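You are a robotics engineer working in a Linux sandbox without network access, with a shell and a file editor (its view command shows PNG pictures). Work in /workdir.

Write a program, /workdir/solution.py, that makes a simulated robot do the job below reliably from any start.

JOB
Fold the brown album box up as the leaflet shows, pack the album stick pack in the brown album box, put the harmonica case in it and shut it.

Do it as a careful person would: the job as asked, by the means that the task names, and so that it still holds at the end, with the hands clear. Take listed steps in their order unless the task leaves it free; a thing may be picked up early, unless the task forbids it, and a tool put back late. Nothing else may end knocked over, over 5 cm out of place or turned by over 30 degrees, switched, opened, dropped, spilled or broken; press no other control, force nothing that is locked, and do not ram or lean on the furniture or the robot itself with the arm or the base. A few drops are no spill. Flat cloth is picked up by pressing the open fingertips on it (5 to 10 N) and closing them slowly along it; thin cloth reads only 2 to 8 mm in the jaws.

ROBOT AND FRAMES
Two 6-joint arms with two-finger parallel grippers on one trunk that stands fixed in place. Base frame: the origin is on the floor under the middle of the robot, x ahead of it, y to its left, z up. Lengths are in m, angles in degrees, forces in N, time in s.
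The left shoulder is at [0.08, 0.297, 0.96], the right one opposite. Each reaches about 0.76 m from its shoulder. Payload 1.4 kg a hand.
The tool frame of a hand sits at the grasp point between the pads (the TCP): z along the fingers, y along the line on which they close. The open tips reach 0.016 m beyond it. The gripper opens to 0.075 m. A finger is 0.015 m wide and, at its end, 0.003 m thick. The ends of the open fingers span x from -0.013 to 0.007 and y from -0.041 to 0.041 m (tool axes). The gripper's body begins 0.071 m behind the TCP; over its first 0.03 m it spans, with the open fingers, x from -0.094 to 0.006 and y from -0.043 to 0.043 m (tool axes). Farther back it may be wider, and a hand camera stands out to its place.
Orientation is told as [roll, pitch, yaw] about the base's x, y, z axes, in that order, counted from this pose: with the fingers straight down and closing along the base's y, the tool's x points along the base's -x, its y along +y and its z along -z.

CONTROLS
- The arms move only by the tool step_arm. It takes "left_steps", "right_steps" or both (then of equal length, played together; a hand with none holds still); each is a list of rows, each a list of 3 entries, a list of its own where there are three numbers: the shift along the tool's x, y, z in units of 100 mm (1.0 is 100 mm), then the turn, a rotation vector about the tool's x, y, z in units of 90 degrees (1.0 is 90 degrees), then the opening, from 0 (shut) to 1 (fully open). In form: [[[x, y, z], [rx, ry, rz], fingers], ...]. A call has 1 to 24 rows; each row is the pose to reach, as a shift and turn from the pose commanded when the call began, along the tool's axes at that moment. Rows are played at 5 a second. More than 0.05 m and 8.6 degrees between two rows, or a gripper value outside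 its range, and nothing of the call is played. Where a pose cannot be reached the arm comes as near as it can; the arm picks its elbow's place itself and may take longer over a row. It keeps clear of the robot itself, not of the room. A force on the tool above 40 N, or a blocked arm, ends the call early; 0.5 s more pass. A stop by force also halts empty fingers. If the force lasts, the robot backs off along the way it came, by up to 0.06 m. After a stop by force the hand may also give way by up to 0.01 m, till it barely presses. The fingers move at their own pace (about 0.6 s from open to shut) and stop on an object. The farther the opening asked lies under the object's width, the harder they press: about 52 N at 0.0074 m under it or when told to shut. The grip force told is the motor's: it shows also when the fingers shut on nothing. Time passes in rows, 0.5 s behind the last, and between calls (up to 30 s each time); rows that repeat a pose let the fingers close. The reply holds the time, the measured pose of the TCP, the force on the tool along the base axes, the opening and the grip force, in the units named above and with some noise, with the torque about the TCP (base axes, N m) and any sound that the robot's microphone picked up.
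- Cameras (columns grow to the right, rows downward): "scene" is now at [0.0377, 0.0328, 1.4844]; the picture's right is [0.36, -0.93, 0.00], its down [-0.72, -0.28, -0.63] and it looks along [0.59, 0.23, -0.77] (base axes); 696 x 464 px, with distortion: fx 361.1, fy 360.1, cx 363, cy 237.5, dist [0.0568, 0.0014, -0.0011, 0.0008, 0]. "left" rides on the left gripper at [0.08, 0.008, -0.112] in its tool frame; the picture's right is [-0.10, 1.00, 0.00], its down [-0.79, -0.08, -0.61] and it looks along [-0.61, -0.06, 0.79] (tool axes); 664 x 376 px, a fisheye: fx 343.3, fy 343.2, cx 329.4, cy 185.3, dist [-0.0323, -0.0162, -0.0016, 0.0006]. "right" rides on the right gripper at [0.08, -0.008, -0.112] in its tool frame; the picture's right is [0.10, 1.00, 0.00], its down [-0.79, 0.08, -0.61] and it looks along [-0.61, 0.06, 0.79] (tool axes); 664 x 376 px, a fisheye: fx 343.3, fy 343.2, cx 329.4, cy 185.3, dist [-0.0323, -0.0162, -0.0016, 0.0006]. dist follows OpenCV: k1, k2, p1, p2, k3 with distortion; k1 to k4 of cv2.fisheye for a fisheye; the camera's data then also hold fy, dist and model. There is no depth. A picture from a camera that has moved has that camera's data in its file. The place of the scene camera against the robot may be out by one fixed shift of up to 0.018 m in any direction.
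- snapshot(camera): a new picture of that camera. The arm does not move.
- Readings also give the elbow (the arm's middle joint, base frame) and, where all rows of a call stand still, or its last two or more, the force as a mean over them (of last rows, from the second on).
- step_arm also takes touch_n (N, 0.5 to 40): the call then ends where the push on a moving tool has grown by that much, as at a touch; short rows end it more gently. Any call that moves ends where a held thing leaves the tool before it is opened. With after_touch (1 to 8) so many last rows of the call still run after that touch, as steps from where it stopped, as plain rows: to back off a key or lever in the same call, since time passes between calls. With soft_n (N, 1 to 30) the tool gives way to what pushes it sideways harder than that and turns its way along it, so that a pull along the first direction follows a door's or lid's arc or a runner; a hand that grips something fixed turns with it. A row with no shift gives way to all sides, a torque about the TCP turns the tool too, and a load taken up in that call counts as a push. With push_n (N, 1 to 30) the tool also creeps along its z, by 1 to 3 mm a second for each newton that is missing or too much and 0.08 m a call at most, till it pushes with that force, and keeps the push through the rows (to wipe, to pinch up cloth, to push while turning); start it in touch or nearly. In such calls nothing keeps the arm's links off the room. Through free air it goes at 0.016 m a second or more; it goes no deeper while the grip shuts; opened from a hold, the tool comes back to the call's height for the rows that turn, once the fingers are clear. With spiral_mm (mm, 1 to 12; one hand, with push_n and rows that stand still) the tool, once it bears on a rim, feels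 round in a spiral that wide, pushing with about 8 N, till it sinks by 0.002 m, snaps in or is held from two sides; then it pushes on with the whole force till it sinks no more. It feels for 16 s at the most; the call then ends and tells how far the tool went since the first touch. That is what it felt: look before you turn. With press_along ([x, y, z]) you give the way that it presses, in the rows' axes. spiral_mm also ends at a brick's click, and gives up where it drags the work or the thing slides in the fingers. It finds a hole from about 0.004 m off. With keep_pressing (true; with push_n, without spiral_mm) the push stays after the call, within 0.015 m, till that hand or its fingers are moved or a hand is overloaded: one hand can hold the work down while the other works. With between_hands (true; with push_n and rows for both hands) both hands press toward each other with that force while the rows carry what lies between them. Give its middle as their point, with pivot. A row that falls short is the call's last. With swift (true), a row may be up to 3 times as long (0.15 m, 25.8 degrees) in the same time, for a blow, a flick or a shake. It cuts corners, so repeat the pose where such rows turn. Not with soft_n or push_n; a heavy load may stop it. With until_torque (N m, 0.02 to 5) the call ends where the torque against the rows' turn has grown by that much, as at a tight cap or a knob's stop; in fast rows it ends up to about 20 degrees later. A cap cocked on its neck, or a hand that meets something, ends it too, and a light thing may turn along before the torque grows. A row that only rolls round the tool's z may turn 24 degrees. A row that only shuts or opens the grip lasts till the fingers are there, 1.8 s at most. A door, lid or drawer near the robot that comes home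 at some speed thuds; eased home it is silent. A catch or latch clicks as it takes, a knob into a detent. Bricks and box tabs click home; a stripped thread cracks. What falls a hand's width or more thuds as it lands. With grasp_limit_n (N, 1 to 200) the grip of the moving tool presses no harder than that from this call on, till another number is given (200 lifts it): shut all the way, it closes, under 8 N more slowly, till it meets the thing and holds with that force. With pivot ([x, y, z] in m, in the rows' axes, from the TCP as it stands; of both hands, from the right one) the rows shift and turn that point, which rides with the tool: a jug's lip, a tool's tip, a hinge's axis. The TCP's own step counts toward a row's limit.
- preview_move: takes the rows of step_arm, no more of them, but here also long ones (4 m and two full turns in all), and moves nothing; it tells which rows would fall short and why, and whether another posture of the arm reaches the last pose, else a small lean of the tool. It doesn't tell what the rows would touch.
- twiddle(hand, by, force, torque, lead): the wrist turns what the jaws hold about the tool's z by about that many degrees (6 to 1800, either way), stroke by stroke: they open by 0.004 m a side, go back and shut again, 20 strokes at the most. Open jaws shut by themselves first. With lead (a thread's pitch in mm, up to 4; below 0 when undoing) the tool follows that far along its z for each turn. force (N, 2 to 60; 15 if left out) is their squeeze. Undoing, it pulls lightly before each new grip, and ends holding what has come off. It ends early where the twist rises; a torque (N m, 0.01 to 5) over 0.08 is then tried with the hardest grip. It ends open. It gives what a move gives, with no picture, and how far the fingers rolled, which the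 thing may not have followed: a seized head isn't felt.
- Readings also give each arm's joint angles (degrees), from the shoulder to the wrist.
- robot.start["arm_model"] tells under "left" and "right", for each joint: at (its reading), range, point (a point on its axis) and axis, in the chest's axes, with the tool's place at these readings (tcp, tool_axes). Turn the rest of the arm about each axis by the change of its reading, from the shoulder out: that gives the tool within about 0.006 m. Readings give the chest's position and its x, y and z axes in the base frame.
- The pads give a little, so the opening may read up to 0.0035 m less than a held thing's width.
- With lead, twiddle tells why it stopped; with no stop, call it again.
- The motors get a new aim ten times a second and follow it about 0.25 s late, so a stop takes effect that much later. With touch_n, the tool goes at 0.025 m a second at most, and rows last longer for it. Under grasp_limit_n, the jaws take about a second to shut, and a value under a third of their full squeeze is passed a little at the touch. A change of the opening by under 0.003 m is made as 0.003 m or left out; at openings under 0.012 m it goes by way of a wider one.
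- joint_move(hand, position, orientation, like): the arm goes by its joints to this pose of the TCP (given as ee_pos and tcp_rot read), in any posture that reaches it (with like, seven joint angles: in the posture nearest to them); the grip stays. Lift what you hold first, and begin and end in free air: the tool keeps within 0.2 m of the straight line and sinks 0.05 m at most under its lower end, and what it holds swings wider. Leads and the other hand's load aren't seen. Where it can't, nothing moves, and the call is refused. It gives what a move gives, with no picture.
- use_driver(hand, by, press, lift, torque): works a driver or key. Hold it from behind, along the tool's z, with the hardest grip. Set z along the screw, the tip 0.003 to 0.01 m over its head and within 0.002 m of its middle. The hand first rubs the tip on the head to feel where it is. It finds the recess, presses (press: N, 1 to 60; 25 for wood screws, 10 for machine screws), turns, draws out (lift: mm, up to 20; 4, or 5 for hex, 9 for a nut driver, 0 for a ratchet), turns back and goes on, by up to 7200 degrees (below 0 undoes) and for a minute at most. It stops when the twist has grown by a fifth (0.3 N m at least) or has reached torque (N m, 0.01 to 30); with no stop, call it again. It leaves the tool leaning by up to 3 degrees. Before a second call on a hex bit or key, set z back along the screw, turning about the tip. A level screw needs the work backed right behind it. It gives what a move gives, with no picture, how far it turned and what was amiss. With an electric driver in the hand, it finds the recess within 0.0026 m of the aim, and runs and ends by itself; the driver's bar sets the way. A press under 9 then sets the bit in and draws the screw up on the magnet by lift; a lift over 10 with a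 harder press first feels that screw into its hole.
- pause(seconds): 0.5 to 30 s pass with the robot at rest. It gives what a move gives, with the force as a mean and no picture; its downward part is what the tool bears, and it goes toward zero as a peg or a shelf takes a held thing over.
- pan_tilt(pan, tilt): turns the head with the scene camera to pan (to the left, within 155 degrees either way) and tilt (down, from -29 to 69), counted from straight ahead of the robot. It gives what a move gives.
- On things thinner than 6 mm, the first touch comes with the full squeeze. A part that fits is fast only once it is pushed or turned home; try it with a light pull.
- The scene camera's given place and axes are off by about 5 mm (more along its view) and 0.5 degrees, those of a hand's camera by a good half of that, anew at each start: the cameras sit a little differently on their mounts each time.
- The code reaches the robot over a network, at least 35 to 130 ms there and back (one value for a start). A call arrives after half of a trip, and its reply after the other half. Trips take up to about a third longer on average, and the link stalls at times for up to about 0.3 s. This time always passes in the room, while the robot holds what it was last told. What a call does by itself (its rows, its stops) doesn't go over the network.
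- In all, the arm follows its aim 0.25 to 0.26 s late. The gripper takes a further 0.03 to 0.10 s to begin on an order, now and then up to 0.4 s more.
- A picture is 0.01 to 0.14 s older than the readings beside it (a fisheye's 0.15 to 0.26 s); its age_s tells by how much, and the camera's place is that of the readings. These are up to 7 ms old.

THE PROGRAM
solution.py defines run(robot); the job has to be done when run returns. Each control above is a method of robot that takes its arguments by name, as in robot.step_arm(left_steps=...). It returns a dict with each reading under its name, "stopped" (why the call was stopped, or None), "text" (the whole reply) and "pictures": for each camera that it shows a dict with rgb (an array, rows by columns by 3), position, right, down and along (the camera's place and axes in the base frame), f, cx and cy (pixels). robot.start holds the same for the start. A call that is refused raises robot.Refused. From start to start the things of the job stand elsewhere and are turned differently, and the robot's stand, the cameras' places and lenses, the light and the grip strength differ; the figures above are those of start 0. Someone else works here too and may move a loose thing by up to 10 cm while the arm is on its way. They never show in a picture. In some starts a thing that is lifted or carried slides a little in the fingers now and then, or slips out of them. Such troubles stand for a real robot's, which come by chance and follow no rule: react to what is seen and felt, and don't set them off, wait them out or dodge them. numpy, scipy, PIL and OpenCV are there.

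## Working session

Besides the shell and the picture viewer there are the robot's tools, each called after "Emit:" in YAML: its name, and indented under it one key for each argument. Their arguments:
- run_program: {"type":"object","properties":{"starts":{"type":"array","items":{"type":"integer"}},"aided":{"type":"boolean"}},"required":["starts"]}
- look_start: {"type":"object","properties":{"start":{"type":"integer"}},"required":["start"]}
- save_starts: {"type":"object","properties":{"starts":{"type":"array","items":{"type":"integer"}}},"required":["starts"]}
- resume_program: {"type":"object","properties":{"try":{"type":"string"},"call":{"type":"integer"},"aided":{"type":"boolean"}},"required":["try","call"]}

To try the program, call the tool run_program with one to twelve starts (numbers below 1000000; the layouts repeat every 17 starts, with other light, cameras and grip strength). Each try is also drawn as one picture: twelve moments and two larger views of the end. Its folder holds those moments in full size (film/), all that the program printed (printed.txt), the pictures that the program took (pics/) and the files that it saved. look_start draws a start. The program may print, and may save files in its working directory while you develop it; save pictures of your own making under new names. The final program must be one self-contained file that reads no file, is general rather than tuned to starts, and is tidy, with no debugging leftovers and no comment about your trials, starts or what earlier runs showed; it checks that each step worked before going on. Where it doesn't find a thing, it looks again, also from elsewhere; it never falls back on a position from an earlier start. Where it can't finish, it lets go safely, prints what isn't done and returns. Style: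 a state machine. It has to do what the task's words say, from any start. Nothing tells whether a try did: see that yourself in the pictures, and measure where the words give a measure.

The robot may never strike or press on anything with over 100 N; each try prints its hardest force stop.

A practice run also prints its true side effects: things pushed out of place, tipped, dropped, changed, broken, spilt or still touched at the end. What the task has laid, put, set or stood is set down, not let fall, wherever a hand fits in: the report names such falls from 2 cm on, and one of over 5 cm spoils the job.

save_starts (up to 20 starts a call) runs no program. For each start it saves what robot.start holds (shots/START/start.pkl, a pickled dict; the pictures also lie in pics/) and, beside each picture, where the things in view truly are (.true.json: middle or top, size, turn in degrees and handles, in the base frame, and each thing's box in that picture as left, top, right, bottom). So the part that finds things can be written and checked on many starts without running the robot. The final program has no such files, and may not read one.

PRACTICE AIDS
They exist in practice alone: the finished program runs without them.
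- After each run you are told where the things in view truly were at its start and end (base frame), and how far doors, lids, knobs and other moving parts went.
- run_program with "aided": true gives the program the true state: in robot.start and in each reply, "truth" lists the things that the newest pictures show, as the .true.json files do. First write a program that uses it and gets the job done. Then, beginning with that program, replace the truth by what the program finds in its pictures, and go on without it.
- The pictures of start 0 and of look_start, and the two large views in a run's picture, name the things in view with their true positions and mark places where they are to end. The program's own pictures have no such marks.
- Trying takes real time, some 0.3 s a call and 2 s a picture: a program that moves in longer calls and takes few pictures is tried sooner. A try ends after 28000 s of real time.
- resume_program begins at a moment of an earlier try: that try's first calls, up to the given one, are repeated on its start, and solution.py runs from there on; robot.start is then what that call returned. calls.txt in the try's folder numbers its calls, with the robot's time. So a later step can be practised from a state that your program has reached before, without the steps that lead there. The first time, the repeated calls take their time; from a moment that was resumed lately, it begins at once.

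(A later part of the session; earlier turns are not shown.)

```bash
cd /workdir/dev; python3 - <<'E'
import re
def edit(p,*pairs):
    s=open(p).read()
    for a,b in pairs:
        assert s.count(a)==1,(p,a[:60],s.count(a))
        s=s.replace(a,b)
    open(p,'w').write(s)
def cut(p,start,end,new):
    s=open(p).read(); a=s.index(start); b=s.index(end,a) if end else len(s); open(p,'w').write(s[:a]+new+s[b:])
open('ed.py','w').write('''def edit(p,*pairs):
    p='/workdir/dev/src/'+p if p[0].isdigit() else p; s=open(p).read()
    for a,b in pairs:
        assert s.count(a)==1,(p,a[:60],s.count(a))
        s=s.replace(a,b)
    open(p,'w').write(s)
def cut(p,start,end,new):
    p='/workdir/dev/src/'+p if p[0].isdigit() else p; s=open(p).read(); a=s.index(start); b=s.index(end,a) if end else len(s); open(p,'w').write(s[:a]+new+s[b:])
''')
cut('src/50_strokes.py','class Dragger','class WallHolder','')
edit('src/50_strokes.py',
 ('self.flip, self.first, self.cost = flip, first, first / 10','self.flip, self.first, self.cost = flip, first, first / 4'),
 ('''    WAYS = (("side L", "side R"), (28,), (1, -1), range(-20, 30, 5))
''','''    WAYS = ((28, -20), (1, -1), range(-20, 30, 5))
'''),
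 ('''    def moving(self, way):
        return self.pose(0)

''',''))
edit('src/55_strokes.py',
 ('''    WAYS = (["side R"], [28], (1, -1), range(0, 25, 5))
''','''    WAYS = (("side L", "side R"), (28, 48), (1, -1), range(0, 25, 5))
'''),
 ('''self.pose(Roller.PITCH)]
''','''self.pose(Roller.PITCH)]

    @property
    def duet(self):
        return [self.pose(Roller.PITCH)] * 2 + [self.pose(0, press=14)] * 3
'''),
 ('''    WAYS = ((1, -1), range(-25, 26, 5))
    # The inner''','''    WAYS = ((0, 35, -35), (1, -1), range(-25, 26, 5))
    # The inner'''),
 ('''    def __init__(self, frames, flip, lean):
        super().__init__(frames, "front", 0, flip, lean)

    @property
    def outline(self):
        return [self.vantage(), self.tip((80, 100), -35), self.tip((-10, 165), -20), self.station(*self.OVER[2]),
                self.station(*self.DOWN[-1])]
''','''    def __init__(self, frames, along, flip, lean):
        super().__init__(frames, "front", along, flip, lean)
        self.cost += abs(along) / 10

    @property
    def outline(self):
        return [self.vantage()] + self.duet

    @property
    def duet(self):
        return [self.tip((80, 100), -35), self.tip((-10, 165), -20)] + [
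            self.station(*station) for station in (self.OVER[2], self.OVER[-1], self.DOWN[-1])]
'''),
 ('''[self.on_lid(t) for t in (30, 60, 90, 135, 180)]
''','''[self.on_lid(t) for t in (30, 60, 90, 135, 180)]

    @property
    def duet(self):
        return [self.on_lid(135), self.on_lid(self.AJAR + 11, 4)]
'''),
 ('''self.on_flap(Closer.AJAR, 45, 34)]
''','''self.on_flap(Closer.AJAR, 45, 34)]

    @property
    def duet(self):
        return [self.hold(press=12), self.pose((-23, 58), -1.5, -45, 0, inward=4)]
'''))
cut('src/55_strokes.py','class Clicker','class Packer','''class Clicker:
    """Presses on the top of the front wall with both fingertips."""

    WAYS = ((90, 270), (0, 10, 20))

    def __init__(self, frames, heading, lean):
        self.at, self.R = on_card(frames, 0, 3 - HALF_Y, WALL + 4), frames[0][0] @ facing(heading, lean)
        self.cost = lean / 5

    @property
    def outline(self):
        return [self.pose(70), self.pose(press=16)]

    def pose(self, up=0, press=0):
        return Pose(self.at + EZ * up / 1000, self.R, FULL_OPEN, TIP + EX * 0.005 * (self.cost > 0), -EZ * press)

    def press(self, arm):
        """Presses harder and harder till both tabs are heard to click."""
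        arm.glide(self.pose(10))
        for press in (4, 10, 16, 20):
            arm.glide(self.pose(press=press), speed=0.02, dwell=2)
            if arm.rig.clicks >= 2:
                break
        arm.glide(self.pose(press=1), self.pose(70))


''')
cut('src/60_plan.py','class Role','class Planner','''class Role:
    """A hand's part in a step, with all the ways in which it can be played."""

    def __init__(self, hands, kind, *choices):
        frames = CARD.frames((0, 0, 0), {"side L": 88, "side R": 88})
        self.strokes = {((hand, way),): kind(frames, *way) for hand, way in product(hands, product(*choices))}
        self.chart = None

    def ratings(self, site, boxes):
        """For each cast of hands and ways, how well it goes with the box lying at each of these places."""
        rated = {}
        for cast, stroke in self.strokes.items():
            room = site.room(cast[0][0], stroke.outline, boxes)
            rated[cast] = room - stroke.cost * np.clip(room / 20, 0, 0.7)
        return rated

    def best(self, site, boxes):
        """The rating and the cast that do best with the box at all of these places."""
        return max(((rating.min(), cast) for cast, rating in self.ratings(site, boxes).items()), key=lambda r: r[0])


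class Duet(Role):
    """Two roles that are played together, by ways in which the hands keep clear of each other."""

    WRIST = np.array([(-0.043, 0, -0.1), (-0.044, 0, -0.17)]), np.array([0.055, 0.078])     # what the robot keeps apart

    def __init__(self, first, second):
        self.roles, self.chart = (first, second), None
        gaps = [self.gaps(*([[balls(pose) for pose in stroke.duet] for stroke in role.strokes.values()]
                            for role in self.roles)) for balls in (self.hand, self.wrist)]
        self.room = dict(zip(product(first.strokes, second.strokes), np.minimum(*gaps).ravel()))

    @staticmethod
    def hand(pose):
        return np.c_[hand_balls(pose.tcp, pose.R, pose.width)]

    def wrist(self, pose):
        return np.c_[pose.tcp + pose.push / 400 + self.WRIST[0] @ pose.R.T, self.WRIST[1]]

    @staticmethod
    def gaps(first, second):
        a, b = np.array(first)[:, None, :, :, None], np.array(second)[None, :, :, None]
        return (np.linalg.norm((a - b)[..., :3], axis=-1) - (a + b)[..., 3]).min((2, 3, 4)) * 1000

    def ratings(self, site, boxes):
        first, second = (role.ratings(site, boxes) for role in self.roles)
        return {a + b: np.minimum(np.minimum(first[a], second[b]), room) + (first[a] + second[b]).clip(0) / 40
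                for (a, b), room in self.room.items() if room > 5}


''')
edit('src/60_plan.py',('rating = np.min([self.chart(role)[free] for role in step], 0)','rating = self.chart(step)[free]'))
cut('src/65_bench.py','    def slide_box',None,'''    def walls(self):
        """The sides that stand high enough to be taken hold of."""
        return [side for side in ("side L", "side R") if self.angle(side) > 65]

    def slide_box(self, route):
        """Slides the box along a route, as far as one grip takes it."""
        role = Role(ROOT, WallHolder, self.walls(), *WallHolder.WAYS)
        for count in range(len(route), 1, -1):
            rating, ((hand, way),) = role.best(self.site, route[:count])
            if rating > 4:
                break
        else:
            raise Trouble("the box is out of reach")
        arm = self.call_on(hand)
        grip = self.get_ready(arm, WallHolder, way)
        if np.linalg.norm((self.belief.box - route[0]) * (1, 1, 3)) > 25:
            return
        grip.take(arm)
        stops = route[:count] + np.linspace(self.belief.box - route[0], 0, count)
        grips = [WallHolder(CARD.frames(stop, self.belief.angles()), *way) for stop in stops[1:]]
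        arm.glide(*[grip.pose(0) for grip in grips], speed=0.1, spin=30, dwell=2)
        grips[-1].leave(arm)
        self.belief.reset(self.belief.part["box"], stops[-1], (5, 5, 4))
        self.touched()
        self.get_ready(arm, WallHolder, way)

    def route_for(self, steps):
        return self.planner.route(steps, self.belief.box, self.belief.angles(), self.loose)

    def make_room(self, steps):
        """Slides the box, if need be, till the first of the steps can be done; gives each role's arm and way."""
        for tried in range(6):
            rating, cast = steps[0].best(self.site, [self.belief.box])
            route, promised = self.route_for(steps) if rating < 7 and self.walls() else (None, -1)
            if rating >= 7 or rating > 0 and (tried > 2 or promised < rating + 4):
                self.call_on(*[hand for hand, _ in cast])
                return [(self.arms[hand], way) for hand, way in cast]
            if promised < 3:
                break
            self.slide_box(route)
        raise Trouble("there is no place for the box where the hands can work on it")
''')
cut('src/70_job.py','        for crease in ("side L", "side R"):\n            self.steps','    # -- finding things','''        for crease in ("side L", "side R"):
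            self.steps[crease] = Role(ROOT, Folder, [crease], (0, 25, -25), flips, leans)
        for crease in EARS:
            self.steps[crease] = Role(ROOT, EarTurner, [crease], flips, (0, 15, 30))
        self.steps["front"] = Duet(Role(["left"], Pitcher, *Pitcher.WAYS), Role(["right"], Roller, *Roller.WAYS))
        self.steps["click"] = Role(ROOT, Clicker, *Clicker.WAYS)
        for crease, along in (("wing R", -15), ("wing L", 15), ("flap", 0)):
            self.steps[crease] = Role(ROOT, Folder, [crease], [along], flips, leans)
        self.steps["lid"] = Duet(Role(["left"], Closer, *Closer.WAYS), Role(["right"], Tucker, *Tucker.WAYS))

    def ahead(self, step):
        """This step and the next few that are still to be done."""
        later = list(self.steps)[list(self.steps).index(step) + 1:]
        return [self.steps[name] for name in [step] + [n for n in later if n not in CREASES or self.angle(n) < 75][:6]]

''')
cut('src/70_job.py','    def fold(self','    def ears(self','''    def fold(self, crease, overbend):
        """Gives a short panel the one stroke that suits how far up it stands."""
        (arm, way), = self.make_room(self.ahead(crease))
        stroke, angle = self.get_ready(arm, Folder, way), self.angle(crease)
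        half_up = angle >= (27 if crease.startswith("side") else 38)
        if half_up:
            goal = stroke.iron(arm, angle, self.goals.get(crease, overbend))
            self.touched(**{crease: (angle - 8, 85, 110)})
        elif crease.startswith("side") or stroke.edge_height(angle) < 9:
            stroke.lift(arm, angle)
            self.touched(**{crease: (0, angle + 17, 50)})
        else:
            stroke.scoop(arm, angle)
            self.touched(**{crease: (0, 54, 75)})
        self.get_ready(arm, Folder, way)
        if half_up:
            self.goals[crease] = min(goal + np.clip(1.6 * (88 - self.angle(crease)), 4, 12), 172)

    def sides(self, attempt):
        low = [side for side in ("side L", "side R") if self.angle(side) < 83]
        if not low:
            return "ears"
        self.fold(max(low, key=lambda side: (self.angle(side) > 8, self.steps[side].best(self.site, [self.belief.box])[0])),
                  150)
        return "sides"

''')
edit('src/70_job.py',
 ('''        clicker = self.get_ready(arm, Clicker, way)
        arm.glide(clicker.pose(10))
        for press in (4, 10, 16, 20):
            arm.glide(clicker.pose(press=press), speed=0.02, dwell=2)
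            if self.rig.clicks >= 2:
                break
        clicker.leave(arm)
''','''        self.get_ready(arm, Clicker, way).press(arm)
'''),
 ('''        role.options = [(hand, way) for hand, way in role.options if self.grasps(item, hand, way[2])[0] > 6]
        if not role.options or''','''        role.strokes = {cast: packer for cast, packer in role.strokes.items()
                        if self.grasps(item, cast[0][0], packer.lean)[0] > 6}
        if not role.strokes or'''),
 ('self.make_room([[role]] + self.ahead("wing R"))','self.make_room([role] + self.ahead("wing R"))'))
edit('dbg.py',("""[(a.hand[0], [getattr(x, 'name', x) for x in w], '%.0f' % role.best(self.site, [self.belief.box])[0]) for (a, w), role in zip(r, steps[0])], self.belief.box)""","""[(a.hand[0], *[getattr(x, 'name', x) for x in w]) for a, w in r], "'%.0f')" % steps[0].best(self.site, [self.belief.box])[0], self.belief.box)"""))
edit('mock.py',("leave=G['Clicker'].leave","leave=G['Clicker'].press"),("G['Clicker'].leave=l","G['Clicker'].press=l"))
E
cat o.py; ./mk.sh; time bash mockall.sh
```

```text
OPT.update(mirror=True)
0 669 0 11: s16 f1 25 25 15 10 16 23 19 24 23 24 12 19 25 19 16 12 
1 700 0 11: s16 f2 20 25 13 12 14 25 18 25 23 25 18 17 23 17 13 14 
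2 765 2 10: s18 f1 25 21 25 6 6 10 21 22 25 23 8 23 22 23 13 20 
3 778 2 10: s20 f1 25 20 15 9 19 9 20 24 25 24 8 20 20 20 19 15 
4 728 3 10: s16 f1 25 22 16 7 18 10 24 15 24 23 22 13 20 13 20 15 
5 758 1 11: s20 f1 25 25 25 10 14 10 21 24 24 24 18 19 20 19 20 15 
6 706 0 11: s16 f0 13 21 25 12 25 24 18 25 23 20 15 18 23 18 18 21 
7 705 0 13: s20 f0 20 20 25 15 25 20 18 22 23 20 9 17 23 17 14 20 
8 700 0 9: s16 f0 25 13 22 4 17 21 24 16 25 23 16 18 23 18 20 16 
9 709 0 10: s16 f2 20 18 16 9 19 24 20 24 23 25 12 20 25 20 17 13 
10 658 0 10: s12 f0 20 15 25 14 25 19 18 25 24 23 10 8 25 8 10 20 
11 693 0 10: s16 f1 25 20 16 9 17 24 20 24 23 24 11 19 25 19 9 20 
12 710 0 9: s18 f0 25 19 19 8 25 18 25 11 24 23 15 17 25 17 20 18 
13 680 0 9: s16 f1 25 10 16 20 20 25 20 24 23 24 8 19 25 19 10 17 
14 743 2 10: s16 f1 23 19 17 9 11 10 21 22 24 17 18 23 23 23 16 21 
15 753 1 10: s18 f1 25 17 23 8 10 8 21 24 25 24 18 20 20 20 13 18 
16 706 2 12: s18 f0 20 11 25 15 25 19 18 22 23 18 20 16 22 16 18 20 
real	1m37.423s
user	2m54.971s
sys	0m1.512s
```

```bash
cd /workdir/dev; ./mk.sh o.py; cat last; cat lg
```

```text
#!/bin/bash
# last [grep -E pattern]: logs of the newest run number
cd /workdir/runs; n=${R:-$(ls -d [0-9]* | tail -1 | cut -d_ -f1)}
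for d in ${n}_*; do echo "#### $d"; grep -vE '^[0-9]+ travel [LR] w[0-9]+( g[0-9]+)?$' $d/log.txt | sed -n "/${FROM:-.}/,\$p" | grep -E "${1:-.}" | cut -c1-${W:-150} | head -${N:-200}; done
#!/bin/bash
cd /workdir/runs; d=$(ls -d ${1}* | tail -1); cat $d/log.txt | cut -c1-${W:-150} | head -${N:-90}
```

Emit:
run_program:
  starts: [0,6,15,10]
  aided: true

```text
start 0: the program ran to its end; ended at 730 s after 336 calls; force stops 2, the hardest at 40 N; side effects: none; picture: runs/055_start0/film.png
truly, at the start (base frame, m): brown album box middle [0.436, 0.229, 0.741], turned 41.0 degrees; album stick pack middle [0.543, -0.026, 0.749], turned 178.0 degrees; brown album box inside top [0.435, 0.23, 0.743], turned 41.0 degrees; harmonica case middle [0.638, 0.041, 0.751], turned -84.0 degrees; brown album box left back ear middle [0.275, 0.23, 0.741], turned to 0.0 degrees (shut 90.0, open 0.0); brown album box back wall middle [0.366, 0.309, 0.741], turned to -0.0 degrees (shut 90.0, open 0.0); brown album box left lid wing middle [0.214, 0.316, 0.741], turned to 0.0 degrees (shut 90.0, open 0.0); brown album box left side middle [0.344, 0.15, 0.741], turned to 0.0 degrees (shut 90.0, open 0.0); brown album box lid middle [0.3, 0.386, 0.741], turned to 0.0 degrees (shut 90.0, open 0.0); brown album box right back ear middle [0.458, 0.388, 0.741], turned to 0.0 degrees (shut 90.0, open 0.0); brown album box lid flap middle [0.237, 0.459, 0.741], turned to 0.0 degrees (shut 90.0, open 0.0); brown album box left front ear middle [0.415, 0.069, 0.741], turned to -0.0 degrees (shut 90.0, open 0.0); brown album box right lid wing middle [0.382, 0.461, 0.741], turned to 0.0 degrees (shut 90.0, open 0.0); brown album box front wall middle [0.505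, 0.149, 0.741], turned to -0.0 degrees (shut 90.0, open 0.0); brown album box right side middle [0.527, 0.308, 0.741], turned to 0.0 degrees (shut 90.0, open 0.0); brown album box wall top middle [0.524, 0.128, 0.741], turned to -0.0 degrees (shut 90.0, open 0.0)
truly, at the end (base frame, m): brown album box middle [0.393, 0.162, 0.741], turned 21.0 degrees; album stick pack middle [0.543, -0.026, 0.749], turned 178.0 degrees; brown album box inside top [0.393, 0.164, 0.743], turned 21.0 degrees; harmonica case middle [0.638, 0.041, 0.751], turned -84.0 degrees; brown album box lid flap middle [0.285, 0.445, 0.764], turned to 0.0 degrees (shut 90.0, open 0.0); brown album box lid middle [0.319, 0.355, 0.755], turned to -1.7 degrees (shut 90.0, open 0.0); brown album box left lid wing middle [0.215, 0.318, 0.755], turned to 0.1 degrees (shut 90.0, open 0.0); brown album box right lid wing middle [0.422, 0.398, 0.756], turned to 1.4 degrees (shut 90.0, open 0.0); album box leaflet middle [0.581, 0.472, 0.873], turned -48.0 degrees; shirt basket middle [0.103, 0.841, 0.785], turned -135.0 degrees; brown album box back wall middle [0.355, 0.261, 0.745], turned to 7.2 degrees (shut 90.0, open 0.0); brown album box left back ear middle [0.3, 0.21, 0.767], turned to 90.6 degrees (shut 90.0, open 0.0); brown album box right back ear middle [0.433, 0.262, 0.77], turned to 88.0 degrees (shut 90.0, open 0.0)
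truly, parts that move: brown album box left back ear turns from 90 (shut) to 0 (open) degrees: 0 at the start, -24.4 to 161.4 on the way, 90.6 at the end; brown album box back wall turns from 90 (shut) to 0 (open) degrees: -0 at the start, -0.6 to 26.5 on the way, 7.2 at the end; brown album box left lid wing turns from 90 (shut) to 0 (open) degrees: 0 at the start, 0 to 0.2 on the way, 0.1 at the end; brown album box left side turns from 90 (shut) to 0 (open) degrees: 0 at the start, 0 to 146.6 on the way, 87.2 at the end; brown album box lid turns from 90 (shut) to 0 (open) degrees: 0 at the start, -1.7 to 4.2 on the way, -1.7 at the end; brown album box right back ear turns from 90 (shut) to 0 (open) degrees: 0 at the start, -13.1 to 153 on the way, 88 at the end; brown album box lid flap turns from 90 (shut) to 0 (open) degrees: 0 at the start, 0 to 0 on the way, 0 at the end; brown album box left front ear turns from 90 (shut) to 0 (open) degrees: -0 at the start, -24.1 to 155.6 on the way, 88.9 at the end
Stopped, as the front wall has sprung back. Not done: roll the front wall over the ears; press the front wall's tabs home; pack the items; draw an item nearer; fold the lid's wings and flap; shut the lid.

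start 6: the program ran to its end; ended at 491 s after 229 calls; force stops 0; side effects: none; picture: runs/055_start6/film.png
truly, at the start (base frame, m): brown album box middle [0.461, 0.149, 0.741], turned -7.0 degrees; album stick pack middle [0.399, -0.164, 0.749], turned -86.0 degrees; brown album box inside top [0.461, 0.151, 0.743], turned -7.0 degrees; harmonica case middle [0.554, -0.102, 0.751], turned -162.0 degrees; brown album box left lid wing middle [0.376, 0.371, 0.741], turned to 0.0 degrees (shut 90.0, open 0.0); brown album box left back ear middle [0.353, 0.269, 0.741], turned to 0.0 degrees (shut 90.0, open 0.0); brown album box lid flap middle [0.497, 0.451, 0.741], turned to 0.0 degrees (shut 90.0, open 0.0); brown album box lid middle [0.486, 0.355, 0.741], turned to 0.0 degrees (shut 90.0, open 0.0); brown album box back wall middle [0.474, 0.255, 0.741], turned to -0.0 degrees (shut 90.0, open 0.0); brown album box left side middle [0.341, 0.164, 0.741], turned to 0.0 degrees (shut 90.0, open 0.0)
truly, at the end (base frame, m): brown album box middle [0.515, 0.165, 0.742], turned 3.0 degrees; album stick pack middle [0.399, -0.164, 0.749], turned -86.0 degrees; brown album box inside top [0.515, 0.167, 0.743], turned 3.0 degrees; harmonica case middle [0.554, -0.102, 0.751], turned -162.0 degrees; brown album box left lid wing middle [0.394, 0.371, 0.742], turned to 0.2 degrees (shut 90.0, open 0.0); brown album box lid flap middle [0.501, 0.469, 0.742], turned to 0.0 degrees (shut 90.0, open 0.0); brown album box left back ear middle [0.41, 0.266, 0.766], turned to -0.5 degrees (shut 90.0, open 0.0); brown album box lid middle [0.505, 0.372, 0.741], turned to 0.0 degrees (shut 90.0, open 0.0)
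truly, parts that move: brown album box left lid wing turns from 90 (shut) to 0 (open) degrees: 0 at the start, 0 to 0.2 on the way, 0.2 at the end; brown album box left back ear turns from 90 (shut) to 0 (open) degrees: 0 at the start, -7 to 0.1 on the way, -0.5 at the end; brown album box lid flap turns from 90 (shut) to 0 (open) degrees: 0 at the start, 0 to 0 on the way, 0 at the end; brown album box lid turns from 90 (shut) to 0 (open) degrees: 0 at the start, -0.3 to 0 on the way, 0 at the end; brown album box back wall turns from 90 (shut) to 0 (open) degrees: -0 at the start, -0 to 0.2 on the way, -0 at the end; brown album box left side turns from 90 (shut) to 0 (open) degrees: 0 at the start, 0 to 137.7 on the way, 81.8 at the end; brown album box left front ear turns from 90 (shut) to 0 (open) degrees: -0 at the start, -7 to -0 on the way, -0.5 at the end; brown album box front wall turns from 90 (shut) to 0 (open) degrees: -0 at the start, -0 to 0.5 on the way, 0.2 at the end
Stopped, as it did not come right in several tries. Not done: fold the sides up; turn the ears in; roll the front wall over the ears; press the front wall's tabs home; pack the items; draw an item nearer; fold the lid's wings and flap; shut the lid.

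start 15: the program ran to its end; ended at 562 s after 207 calls; force stops 0; side effects: none; picture: runs/055_start15/film.png
truly, at the start (base frame, m): brown album box middle [0.42, 0.071, 0.741], turned 44.0 degrees; album stick pack middle [0.562, -0.223, 0.749], turned 72.0 degrees; brown album box inside top [0.419, 0.072, 0.743], turned 44.0 degrees; harmonica case middle [0.596, -0.094, 0.751], turned 129.0 degrees; brown album box left back ear middle [0.26, 0.062, 0.741], turned to 0.0 degrees (shut 90.0, open 0.0); brown album box left lid wing middle [0.194, 0.144, 0.741], turned to 0.0 degrees (shut 90.0, open 0.0); brown album box back wall middle [0.346, 0.147, 0.741], turned to -0.0 degrees (shut 90.0, open 0.0); brown album box left side middle [0.334, -0.014, 0.741], turned to 0.0 degrees (shut 90.0, open 0.0); brown album box lid middle [0.275, 0.219, 0.741], turned to 0.0 degrees (shut 90.0, open 0.0); brown album box lid flap middle [0.208, 0.288, 0.741], turned to 0.0 degrees (shut 90.0, open 0.0); brown album box left front ear middle [0.409, -0.09, 0.741], turned to -0.0 degrees (shut 90.0, open 0.0); brown album box right back ear middle [0.433, 0.231, 0.741], turned to 0.0 degrees (shut 90.0, open 0.0); brown album box right lid wing middle [0.352, 0.299, 0.741], turned to 0.0 degrees (shut 90.0, open 0.0); brown album box front wall middle [0.495, -0.005, 0.741], turned to -0.0 degrees (shut 90.0, open 0.0); brown album box right side middle [0.507, 0.156, 0.741], turned to 0.0 degrees (shut 90.0, open 0.0); brown album box wall top middle [0.514, -0.025, 0.741], turned to -0.0 degrees (shut 90.0, open 0.0)
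truly, at the end (base frame, m): brown album box middle [0.224, 0.018, 0.741], turned 8.0 degrees; album stick pack middle [0.562, -0.223, 0.749], turned 72.0 degrees; brown album box inside top [0.224, 0.02, 0.743], turned 8.0 degrees; harmonica case middle [0.6, -0.093, 0.751], turned 124.0 degrees; shirt basket middle [0.103, 0.7, 0.785], turned -135.0 degrees; brown album box lid flap middle [0.181, 0.319, 0.741], turned to 0.0 degrees (shut 90.0, open 0.0); brown album box right lid wing middle [0.304, 0.242, 0.742], turned to 0.2 degrees (shut 90.0, open 0.0); brown album box lid middle [0.195, 0.223, 0.742], turned to -0.0 degrees (shut 90.0, open 0.0)
truly, parts that move: brown album box left back ear turns from 90 (shut) to 0 (open) degrees: 0 at the start, -16.3 to 0.1 on the way, -2.2 at the end; brown album box left lid wing turns from 90 (shut) to 0 (open) degrees: 0 at the start, 0 to 0.1 on the way, 0.1 at the end; brown album box back wall turns from 90 (shut) to 0 (open) degrees: -0 at the start, -0.4 to 0.3 on the way, 0 at the end; brown album box left side turns from 90 (shut) to 0 (open) degrees: 0 at the start, 0 to 143.4 on the way, 83.3 at the end; brown album box lid turns from 90 (shut) to 0 (open) degrees: 0 at the start, -0.3 to 0.2 on the way, -0 at the end; brown album box lid flap turns from 90 (shut) to 0 (open) degrees: 0 at the start, 0 to 0 on the way, 0 at the end; brown album box left front ear turns from 90 (shut) to 0 (open) degrees: -0 at the start, -15.9 to -0 on the way, -1.8 at the end; brown album box right back ear turns from 90 (shut) to 0 (open) degrees: 0 at the start, 0 to 0.2 on the way, 0.2 at the end
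Stopped, as the box is out of reach. Not done: fold the sides up; turn the ears in; roll the front wall over the ears; press the front wall's tabs home; pack the items; draw an item nearer; fold the lid's wings and flap; shut the lid.

start 10: the program ran to its end; ended at 269 s after 153 calls; force stops 0; side effects: merch box inner is still touched; picture: runs/055_start10/film.png
truly, at the start (base frame, m): brown album box middle [0.396, 0.147, 0.741], turned 2.0 degrees; album stick pack middle [0.41, -0.117, 0.749], turned -62.0 degrees; brown album box inside top [0.396, 0.149, 0.743], turned 2.0 degrees; harmonica case middle [0.539, -0.065, 0.751], turned 98.0 degrees; brown album box back wall middle [0.393, 0.253, 0.741], turned to -0.0 degrees (shut 90.0, open 0.0); brown album box left side middle [0.275, 0.144, 0.741], turned to 0.0 degrees (shut 90.0, open 0.0); brown album box left back ear middle [0.272, 0.249, 0.741], turned to 0.0 degrees (shut 90.0, open 0.0); brown album box front wall middle [0.399, 0.041, 0.741], turned to -0.0 degrees (shut 90.0, open 0.0); brown album box lid middle [0.39, 0.354, 0.741], turned to 0.0 degrees (shut 90.0, open 0.0); brown album box left front ear middle [0.278, 0.036, 0.741], turned to -0.0 degrees (shut 90.0, open 0.0); brown album box left lid wing middle [0.279, 0.354, 0.741], turned to 0.0 degrees (shut 90.0, open 0.0); brown album box right side middle [0.517, 0.15, 0.741], turned to 0.0 degrees (shut 90.0, open 0.0); brown album box right back ear middle [0.514, 0.256, 0.741], turned to 0.0 degrees (shut 90.0, open 0.0); brown album box wall top middle [0.4, 0.013, 0.741], turned to -0.0 degrees (shut 90.0, open 0.0); brown album box inner wall middle [0.401, -0.015, 0.741], turned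 to 0.0 degrees (shut 90.0, open 0.0); brown album box right lid wing middle [0.501, 0.36, 0.741], turned to 0.0 degrees (shut 90.0, open 0.0)
truly, at the end (base frame, m): brown album box middle [-0.029, 0.283, 0.089], turned -165.0 degrees; album stick pack middle [0.41, -0.117, 0.749], turned -62.0 degrees; harmonica case middle [0.539, -0.065, 0.751], turned 98.0 degrees; desk mat middle [0.194, -0.844, 0.751], turned 180.0 degrees
truly, parts that move: brown album box back wall turns from 90 (shut) to 0 (open) degrees: -0 at the start, -1.4 to 0.4 on the way, -0.4 at the end; brown album box left side turns from 90 (shut) to 0 (open) degrees: 0 at the start, -0.5 to 0.5 on the way, -0.5 at the end; brown album box left back ear turns from 90 (shut) to 0 (open) degrees: 0 at the start, 0 to 0.4 on the way, 0.1 at the end; brown album box front wall turns from 90 (shut) to 0 (open) degrees: -0 at the start, -0.7 to 0.3 on the way, -0.7 at the end; brown album box lid turns from 90 (shut) to 0 (open) degrees: 0 at the start, -1 to 0 on the way, -1 at the end; brown album box left front ear turns from 90 (shut) to 0 (open) degrees: -0 at the start, -3.9 to 0.2 on the way, -1.1 at the end; brown album box left lid wing turns from 90 (shut) to 0 (open) degrees: 0 at the start, 0 to 0 on the way, 0 at the end; brown album box right side turns from 90 (shut) to 0 (open) degrees: 0 at the start, -0.1 to 17.3 on the way, 4 at the end
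Stopped, as there is no place for the box where the hands can work on it. Not done: fold the sides up; turn the ears in; roll the front wall over the ears; press the front wall's tabs home; pack the items; draw an item nearer; fold the lid's wings and flap; shut the lid.
```

```bash
cd /workdir/runs; grep -vE '^[0-9]+ travel [LR] w[0-9]+( g[0-9]+)?$' 055_start10/log.txt | cut -c1-140 | head -75
```

```text
== survey 0 call 0 t=0 
1 travel L w75 box(396,147,2)
3 pan_tilt
5 ITEM album s [ 410.6 -118.5] -63 true [ 410. -117.  749.] -62
5 ITEM harmo s [540.3 -67.3] -82 true [539. -65. 751.] 98
== calibrate 0 call 5 t=8 
7 LOOK r ok 0.99 dbox[-1.8  2.  -0.3]
9 LOOK r ok 0.98 dbox[ 0.5 -1.1 -0. ]
11 LOOK r ok 0.98 dbox[-1.   0.8 -0.2]
13 LOOK r ok 0.99 dbox[-1.3  1.3 -0.3]
16 LOOK l ok 0.99 dbox[-3.4  1.2 -0.3]
18 LOOK l ok 0.97 dbox[-3.9  1.3 -0.2]
20 LOOK l ok 0.97 dbox[-3.4  1.1 -0.3]
22 LOOK l ok 0.99 dbox[-3.9  1.2 -0.3]
22 ITEM album s [ 405.6 -117.2] -63 true [ 410. -117.  749.] -62
22 ITEM harmo s [535.1 -65.9] -82 true [539. -65. 751.] 98
== sides 0 call 22 t=44 
ROOM [('l', 'side R', 0, 1, -20)] '20') [392.2 148.1   1.4]
24 LOOK l ok 0.98 dbox[-3.4  1.2 -0.6]
25 lift L B(-21,10) A(53,4) th-5 w75
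26 lift L B(-25,4) A(50,-2) th-4 w75
27 lift L B(-29,-3) A(46,-6) th-3 w75
28 lift L B(-24,-3) A(45,-6) th-2 w69 g11
29 lift L B(-24,-3) A(45,-1) th1 w68 g15 sR=6
30 lift L B(-21,-2) A(44,9) th10 w66 g11 sR=17
31 lift L B(-18,4) A(33,32) th29 w59 sR=7 box(388,147,1) STOP stopped in row 7 (left hand): the arm was blocked (hand on something outside);
32 lift L B(-27,1) A(39,36) th28 w75 box(386,148,1)
33 lift L B(-37,40) A(38,36) th-4 w75 box(384,148,1)
35 LOOK l ok 0.79 dbox[-3.   1.7  0.6] sR=9/7
== sides 1 call 35 t=66 
ROOM [('l', 'side R', 0, 1, -10)] '21') [381.7 149.5   0.7]
36 lift L B(-34,10) A(40,-0) th-8 w75 sR=1 box(384,148,1)
37 lift L B(-35,8) A(40,-0) th-6 w75
38 lift L B(-30,-2) A(45,-4) th-2 w75
39 lift L B(-23,-4) A(44,-5) th-1 w67
40 lift L B(-23,-3) A(44,-1) th2 w67 sR=4 box(384,148,1)
41 lift L B(-22,-3) A(40,8) th10 w63 sR=6
42 lift L B(-27,4) A(22,28) th27 w55 box(373,148,0) STOP stopped in row 7 (left hand): the arm was blocked (hand on something outside); t
43 lift L B(-33,1) A(34,35) th27 w75
44 lift L B(-37,41) A(37,36) th-4 w75
46 LOOK l ok 0.85 dbox[-3.5  1.8  1.5] sR=6/6
== sides 2 call 46 t=85 
ROOM [('l', 'side R', 0, 1, -10)] '23') [369.5 150.    0. ]
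47 lift L B(-33,9) A(41,-1) th-8 w75 sR=1 box(372,148,0)
48 lift L B(-34,7) A(41,-1) th-6 w75
49 lift L B(-30,-2) A(45,-5) th-2 w75
50 lift L B(-23,-4) A(44,-6) th-2 w67
51 lift L B(-22,-3) A(44,-1) th2 w66 sR=3 box(372,148,0)
52 lift L B(-22,-3) A(40,8) th10 w62 sR=5
53 lift L B(-23,4) A(26,30) th28 w55 box(362,148,0) STOP stopped in row 7 (left hand): the arm was blocked (hand on something outside); t
54 lift L B(-33,1) A(33,34) th27 w74 box(360,148,0)
55 lift L B(-40,41) A(35,36) th-4 w75
57 LOOK l ok 0.84 dbox[-4.2  0.6  2.4] sR=5/5
== sides 3 call 57 t=104 
ROOM [('l', 'side R', 0, 1, -10)] '23') [357.1 148.8  -0.6]
58 lift L B(-34,10) A(40,-1) th-8 w75 sR=1 box(360,148,0)
59 lift L B(-35,8) A(39,-1) th-6 w75
60 lift L B(-29,-2) A(45,-4) th-2 w75
61 lift L B(-23,-5) A(44,-7) th-2 w67
62 lift L B(-22,-3) A(44,-1) th2 w66 sR=4 box(359,148,0)
63 lift L B(-21,-3) A(40,8) th10 w62 sR=5
64 lift L B(-28,4) A(22,29) th27 w56 box(347,148,-1) STOP stopped in row 7 (left hand): the arm was blocked (hand on something outside); t
65 lift L B(-34,0) A(32,34) th26 w75
66 lift L B(-36,43) A(39,39) th-3 w75
68 LOOK l ok 0.85 dbox[-4.6 -0.2  3.6] sR=4/5
== sides 4 call 68 t=123 
ROOM [('l', 'side R', 0, 1, 0)] '25') [343.4 148.2  -1.2]
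69 lift L B(-34,9) A(40,-0) th-8 w75 sR=1 box(346,149,-1)
70 lift L B(-34,8) A(40,-0) th-6 w75
71 lift L B(-28,-2) A(47,-4) th-1 w75
72 lift L B(-21,-3) A(46,-5) th-2 w67
73 lift L B(-20,-3) A(46,-1) th2 w66 sR=3 box(345,149,-1)
74 lift L B(-20,-3) A(41,9) th10 w63 sR=5
75 lift L B(-35,-1) A(16,23) th26 w56 box(333,149,-2)
76 lift L B(-32,1) A(34,34) th27 w74
```

```bash
cd /workdir/runs; sed -n 35,38p 055_start10/calls.txt | cut -c1-900; ls 055_start10/ | tr '\n' ' ' | cut -c1-400; cd ../dev; R=055 FROM='== sides 0' N=42 W=120 ./last | sed -n '/start6/,$p'
```

```text
35 66.2 s snapshot
36 68.6 s step_arm
37 70.2 s step_arm
38 73.8 s step_arm
calls.txt ck0022.bin ck0035.bin ck0046.bin ck0057.bin ck0068.bin ck0079.bin ck0090.bin ck0101.bin ck0112.bin ck0123.bin ck0134.bin ck0148.bin film film.png log.txt pics printed.txt solution.py v0007.pkl v0009.pkl v0011.pkl v0013.pkl v0016.pkl v0018.pkl v0020.pkl v0022.pkl v0024.pkl v0035.pkl v0046.pkl v0057.pkl v0068.pkl v0079.pkl v0090.pkl v0101.pkl v0112.pkl v0123.pkl v0134.pkl v0137.pkl v0148.p
#### 055_start6
== sides 0 call 22 t=43 
ROOM [('l', 'side L', 0, 1, 0)] '13') [453.1 149.8  -7. ]
24 LOOK l ok 0.92 dbox[-7.6 -0.4 -0.3]
25 lift L B(-18,11) A(57,5) th-4 w75
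26 lift L B(-17,1) A(58,-2) th-2 w75
27 lift L B(-16,-1) A(59,-3) th-2 w75
28 lift L B(-13,-1) A(52,-3) th-2 w64 g17 box(458,150,-7)
29 lift L B(-13,-1) A(51,2) th2 w64 g19 sL=6
30 lift L B(-7,-0) A(50,11) th11 w58 g11 sL=17
31 lift L B(-4,2) A(40,26) th29 w51 sL=7 box(460,150,-7)
32 lift L B(-5,3) A(60,41) th31 w75
33 lift L B(-16,50) A(59,51) th0 w75
35 LOOK l ok 0.92 dbox[-8.5 -0.5 -0.4] sL=6/7
== sides 1 call 35 t=67 
ROOM [('l', 'side L', 0, 1, 0)] '12') [452.5 148.8  -7.3]
36 lift L B(-17,11) A(57,5) th-4 w75
37 lift L B(-20,2) A(55,-2) th-3 w75
38 lift L B(-19,-0) A(56,-3) th-2 w75
39 lift L B(-16,-1) A(50,-3) th-2 w66 g20 box(458,150,-7)
40 lift L B(-16,-1) A(50,2) th2 w66 g18 sL=13
41 lift L B(-10,-0) A(48,11) th11 w59 g11 sL=25
42 lift L B(-6,2) A(40,28) th30 w53 g5 sL=45
43 lift L B(-6,3) A(58,41) th31 w75 sL=18
44 lift L B(-20,50) A(55,51) th0 w75 box(460,149,-7)
46 LOOK l ok 0.90 dbox[-7.6  0.1 -0.3] sL=16/18
== sides 2 call 46 t=86 
ROOM [('l', 'side L', 0, 1, 0)] '12') [452.4 149.4  -7.3]
47 lift L B(-19,11) A(56,5) th-4 w75
48 lift L B(-23,2) A(52,-2) th-3 w75
49 lift L B(-22,-1) A(52,-3) th-2 w75
50 lift L B(-20,-1) A(48,-3) th-2 w69 g10 box(458,150,-7)
51 lift L B(-20,-1) A(47,1) th2 w68 g13 sL=24
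52 lift L B(-20,-0) A(45,12) th10 w66 g10 sL=37
53 lift L B(-17,2) A(28,26) th28 w51 g4 sL=55 box(469,149,-7)
54 lift L B(-18,2) A(47,39) th30 w75 sL=29
55 lift L B(-23,51) A(52,51) th0 w75
57 LOOK l ok 0.88 dbox[-7.  -0.7 -1.1] sL=26/29
== sides 3 call 57 t=105 
ROOM [('l', 'side L', 0, 1, 20)] '13') [461.5 148.5  -7.2]
59 LOOK l ok 0.96 dbox[-6.5  0.2 -1.1] sL=27/29
60 lift L B(-22,9) A(53,4) th-4 w75
61 lift L B(-22,1) A(53,-1) th-2 w75
```

```bash
cd /workdir/dev; cat > t.py <<'E'
from ck import *
job=load('../runs/055_start10/ck0035.bin'); arm=job.arms['left']; b=job.belief
v=pickle.load(open('../runs/055_start10/v0035.pkl','rb')); q,lag,load_,w=v['arms']['left']; p,R=forward('left',q)[:2]
from scipy.spatial.transform import Rotation
job.rig.reply={'left_ee_pos':p,'left_tcp_rot':Rotation.from_matrix(R@DOWN).as_euler('xyz',degrees=True),'left_gripper_width':w}
st=Folder(b.frames(),'side R',0,1,-10); print(st.measure(arm,37.5),arm.stiction,arm.drift,arm.goal,q)
rows=arm.plan([st.toe((56,45),-4.5,WIDE),st.toe((56,5),-4.5,WIDE)],.08,35)
for p,R,a in rows:
    q=inverse('left',p,R)[0]; P_,R_=b.true_tool('left',q,0,0); at=P_+R_@st.toe((0,0),0,WIDE).point-st.origin; print(np.array([at@st.out,at[2]])*1e3,q)
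E
python3 t.py; cd ../runs; python3 -c "
import cv2,glob
f=sorted(glob.glob('055_start10/pics/*left.png'));print(f[:12])"
```

```text
[16.7 60.4] [0.2 0.4 0.3 0.5 0.5 0.3] [-1. -1.  1. -1. -1. -1.] None [-18.5  40.   85.6  49.6 109.7  69.8]
[27.1 50.1] [-19.4  45.4  78.4  53.8 106.5  69.3]
[40.  44.7] [-20.   50.3  70.9  57.8 103.9  69. ]
[52.9 39.3] [-20.6  55.6  62.4  62.3 101.3  68.7]
[51.7 21.3] [-20.6  56.5  64.8  58.9 101.3  68.7]
[51.4  8. ] [-20.6  57.7  65.9  56.7 101.3  68.7]
[51.1 -5.3] [-20.6  58.9  66.7  54.6 101.3  68.7]
['055_start10/pics/000_left.png', '055_start10/pics/020_left.png', '055_start10/pics/023_left.png', '055_start10/pics/025_left.png', '055_start10/pics/028_left.png', '055_start10/pics/030_left.png', '055_start10/pics/044_left.png', '055_start10/pics/058_left.png', '055_start10/pics/072_left.png', '055_start10/pics/086_left.png', '055_start10/pics/100_left.png', '055_start10/pics/113_left.png']
```

```bash
cd /workdir/dev; cat mont.py | head -30; ls ../runs/055_start10/film; python3 - <<'E'
import cv2,numpy as np
d='/workdir/runs/055_start10/'
a=[cv2.rotate(cv2.imread(d+f'pics/{n}_left.png'),cv2.ROTATE_180) for n in('030','044')]
import glob
f=sorted(glob.glob(d+'film/*'))
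b=[cv2.resize(cv2.imread(x),(664,376)) for x in f[3:5]]
cv2.imwrite('/tmp/m.png',np.vstack([np.hstack(a),np.hstack(b)]))
E
```

```text
import sys,glob,cv2,numpy as np,os
# usage: mont.py run cols scale name...   (names: 004_left, film/03, or a glob)
if os.path.exists('/tmp/m.png'): os.remove('/tmp/m.png')
run=sorted(glob.glob('/workdir/runs/%s*'%(sys.argv[1] if sys.argv[1]!='-' else '')))[-1]; cols=int(sys.argv[2]); sc=float(sys.argv[3])
ims=[]
for n in sys.argv[4:]:
    crop=None
    if ':' in n: n,c=n.split(':'); crop=list(map(int,c.split(',')))
    fs=sorted(glob.glob(f'{run}/pics/{n}.png')+glob.glob(f'{run}/{n}.png')+glob.glob(f'{run}/{n}.jpg'))
    for f in fs:
        im=cv2.imread(f)
        if '/pics/' in f and 'scene' not in f: im=cv2.rotate(im,cv2.ROTATE_180)
        if crop: im=im[crop[1]:crop[3],crop[0]:crop[2]]
        im=cv2.resize(im,None,fx=sc,fy=sc,interpolation=cv2.INTER_AREA if sc<1 else cv2.INTER_CUBIC)
        cv2.putText(im,os.path.basename(f)[:-4],(3,14),0,0.5,(0,255,255),1); ims.append(im)
W=max(i.shape[1] for i in ims); rows=[]
for k in range(0,len(ims),cols):
    g=ims[k:k+cols]; H=max(i.shape[0] for i in g); r=np.zeros((H,W*cols,3),np.uint8)
    for j,i in enumerate(g): r[:i.shape[0],j*W:j*W+i.shape[1]]=i
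    rows.append(r)
cv2.imwrite('/tmp/m.png',np.vstack(rows))
00_0s.png
01_14s.png
02_37s.png
03_55s.png
04_74s.png
05_93s.png
06_119s.png
07_142s.png
08_169s.png
09_199s.png
10_235s.png
11_269s.png
```

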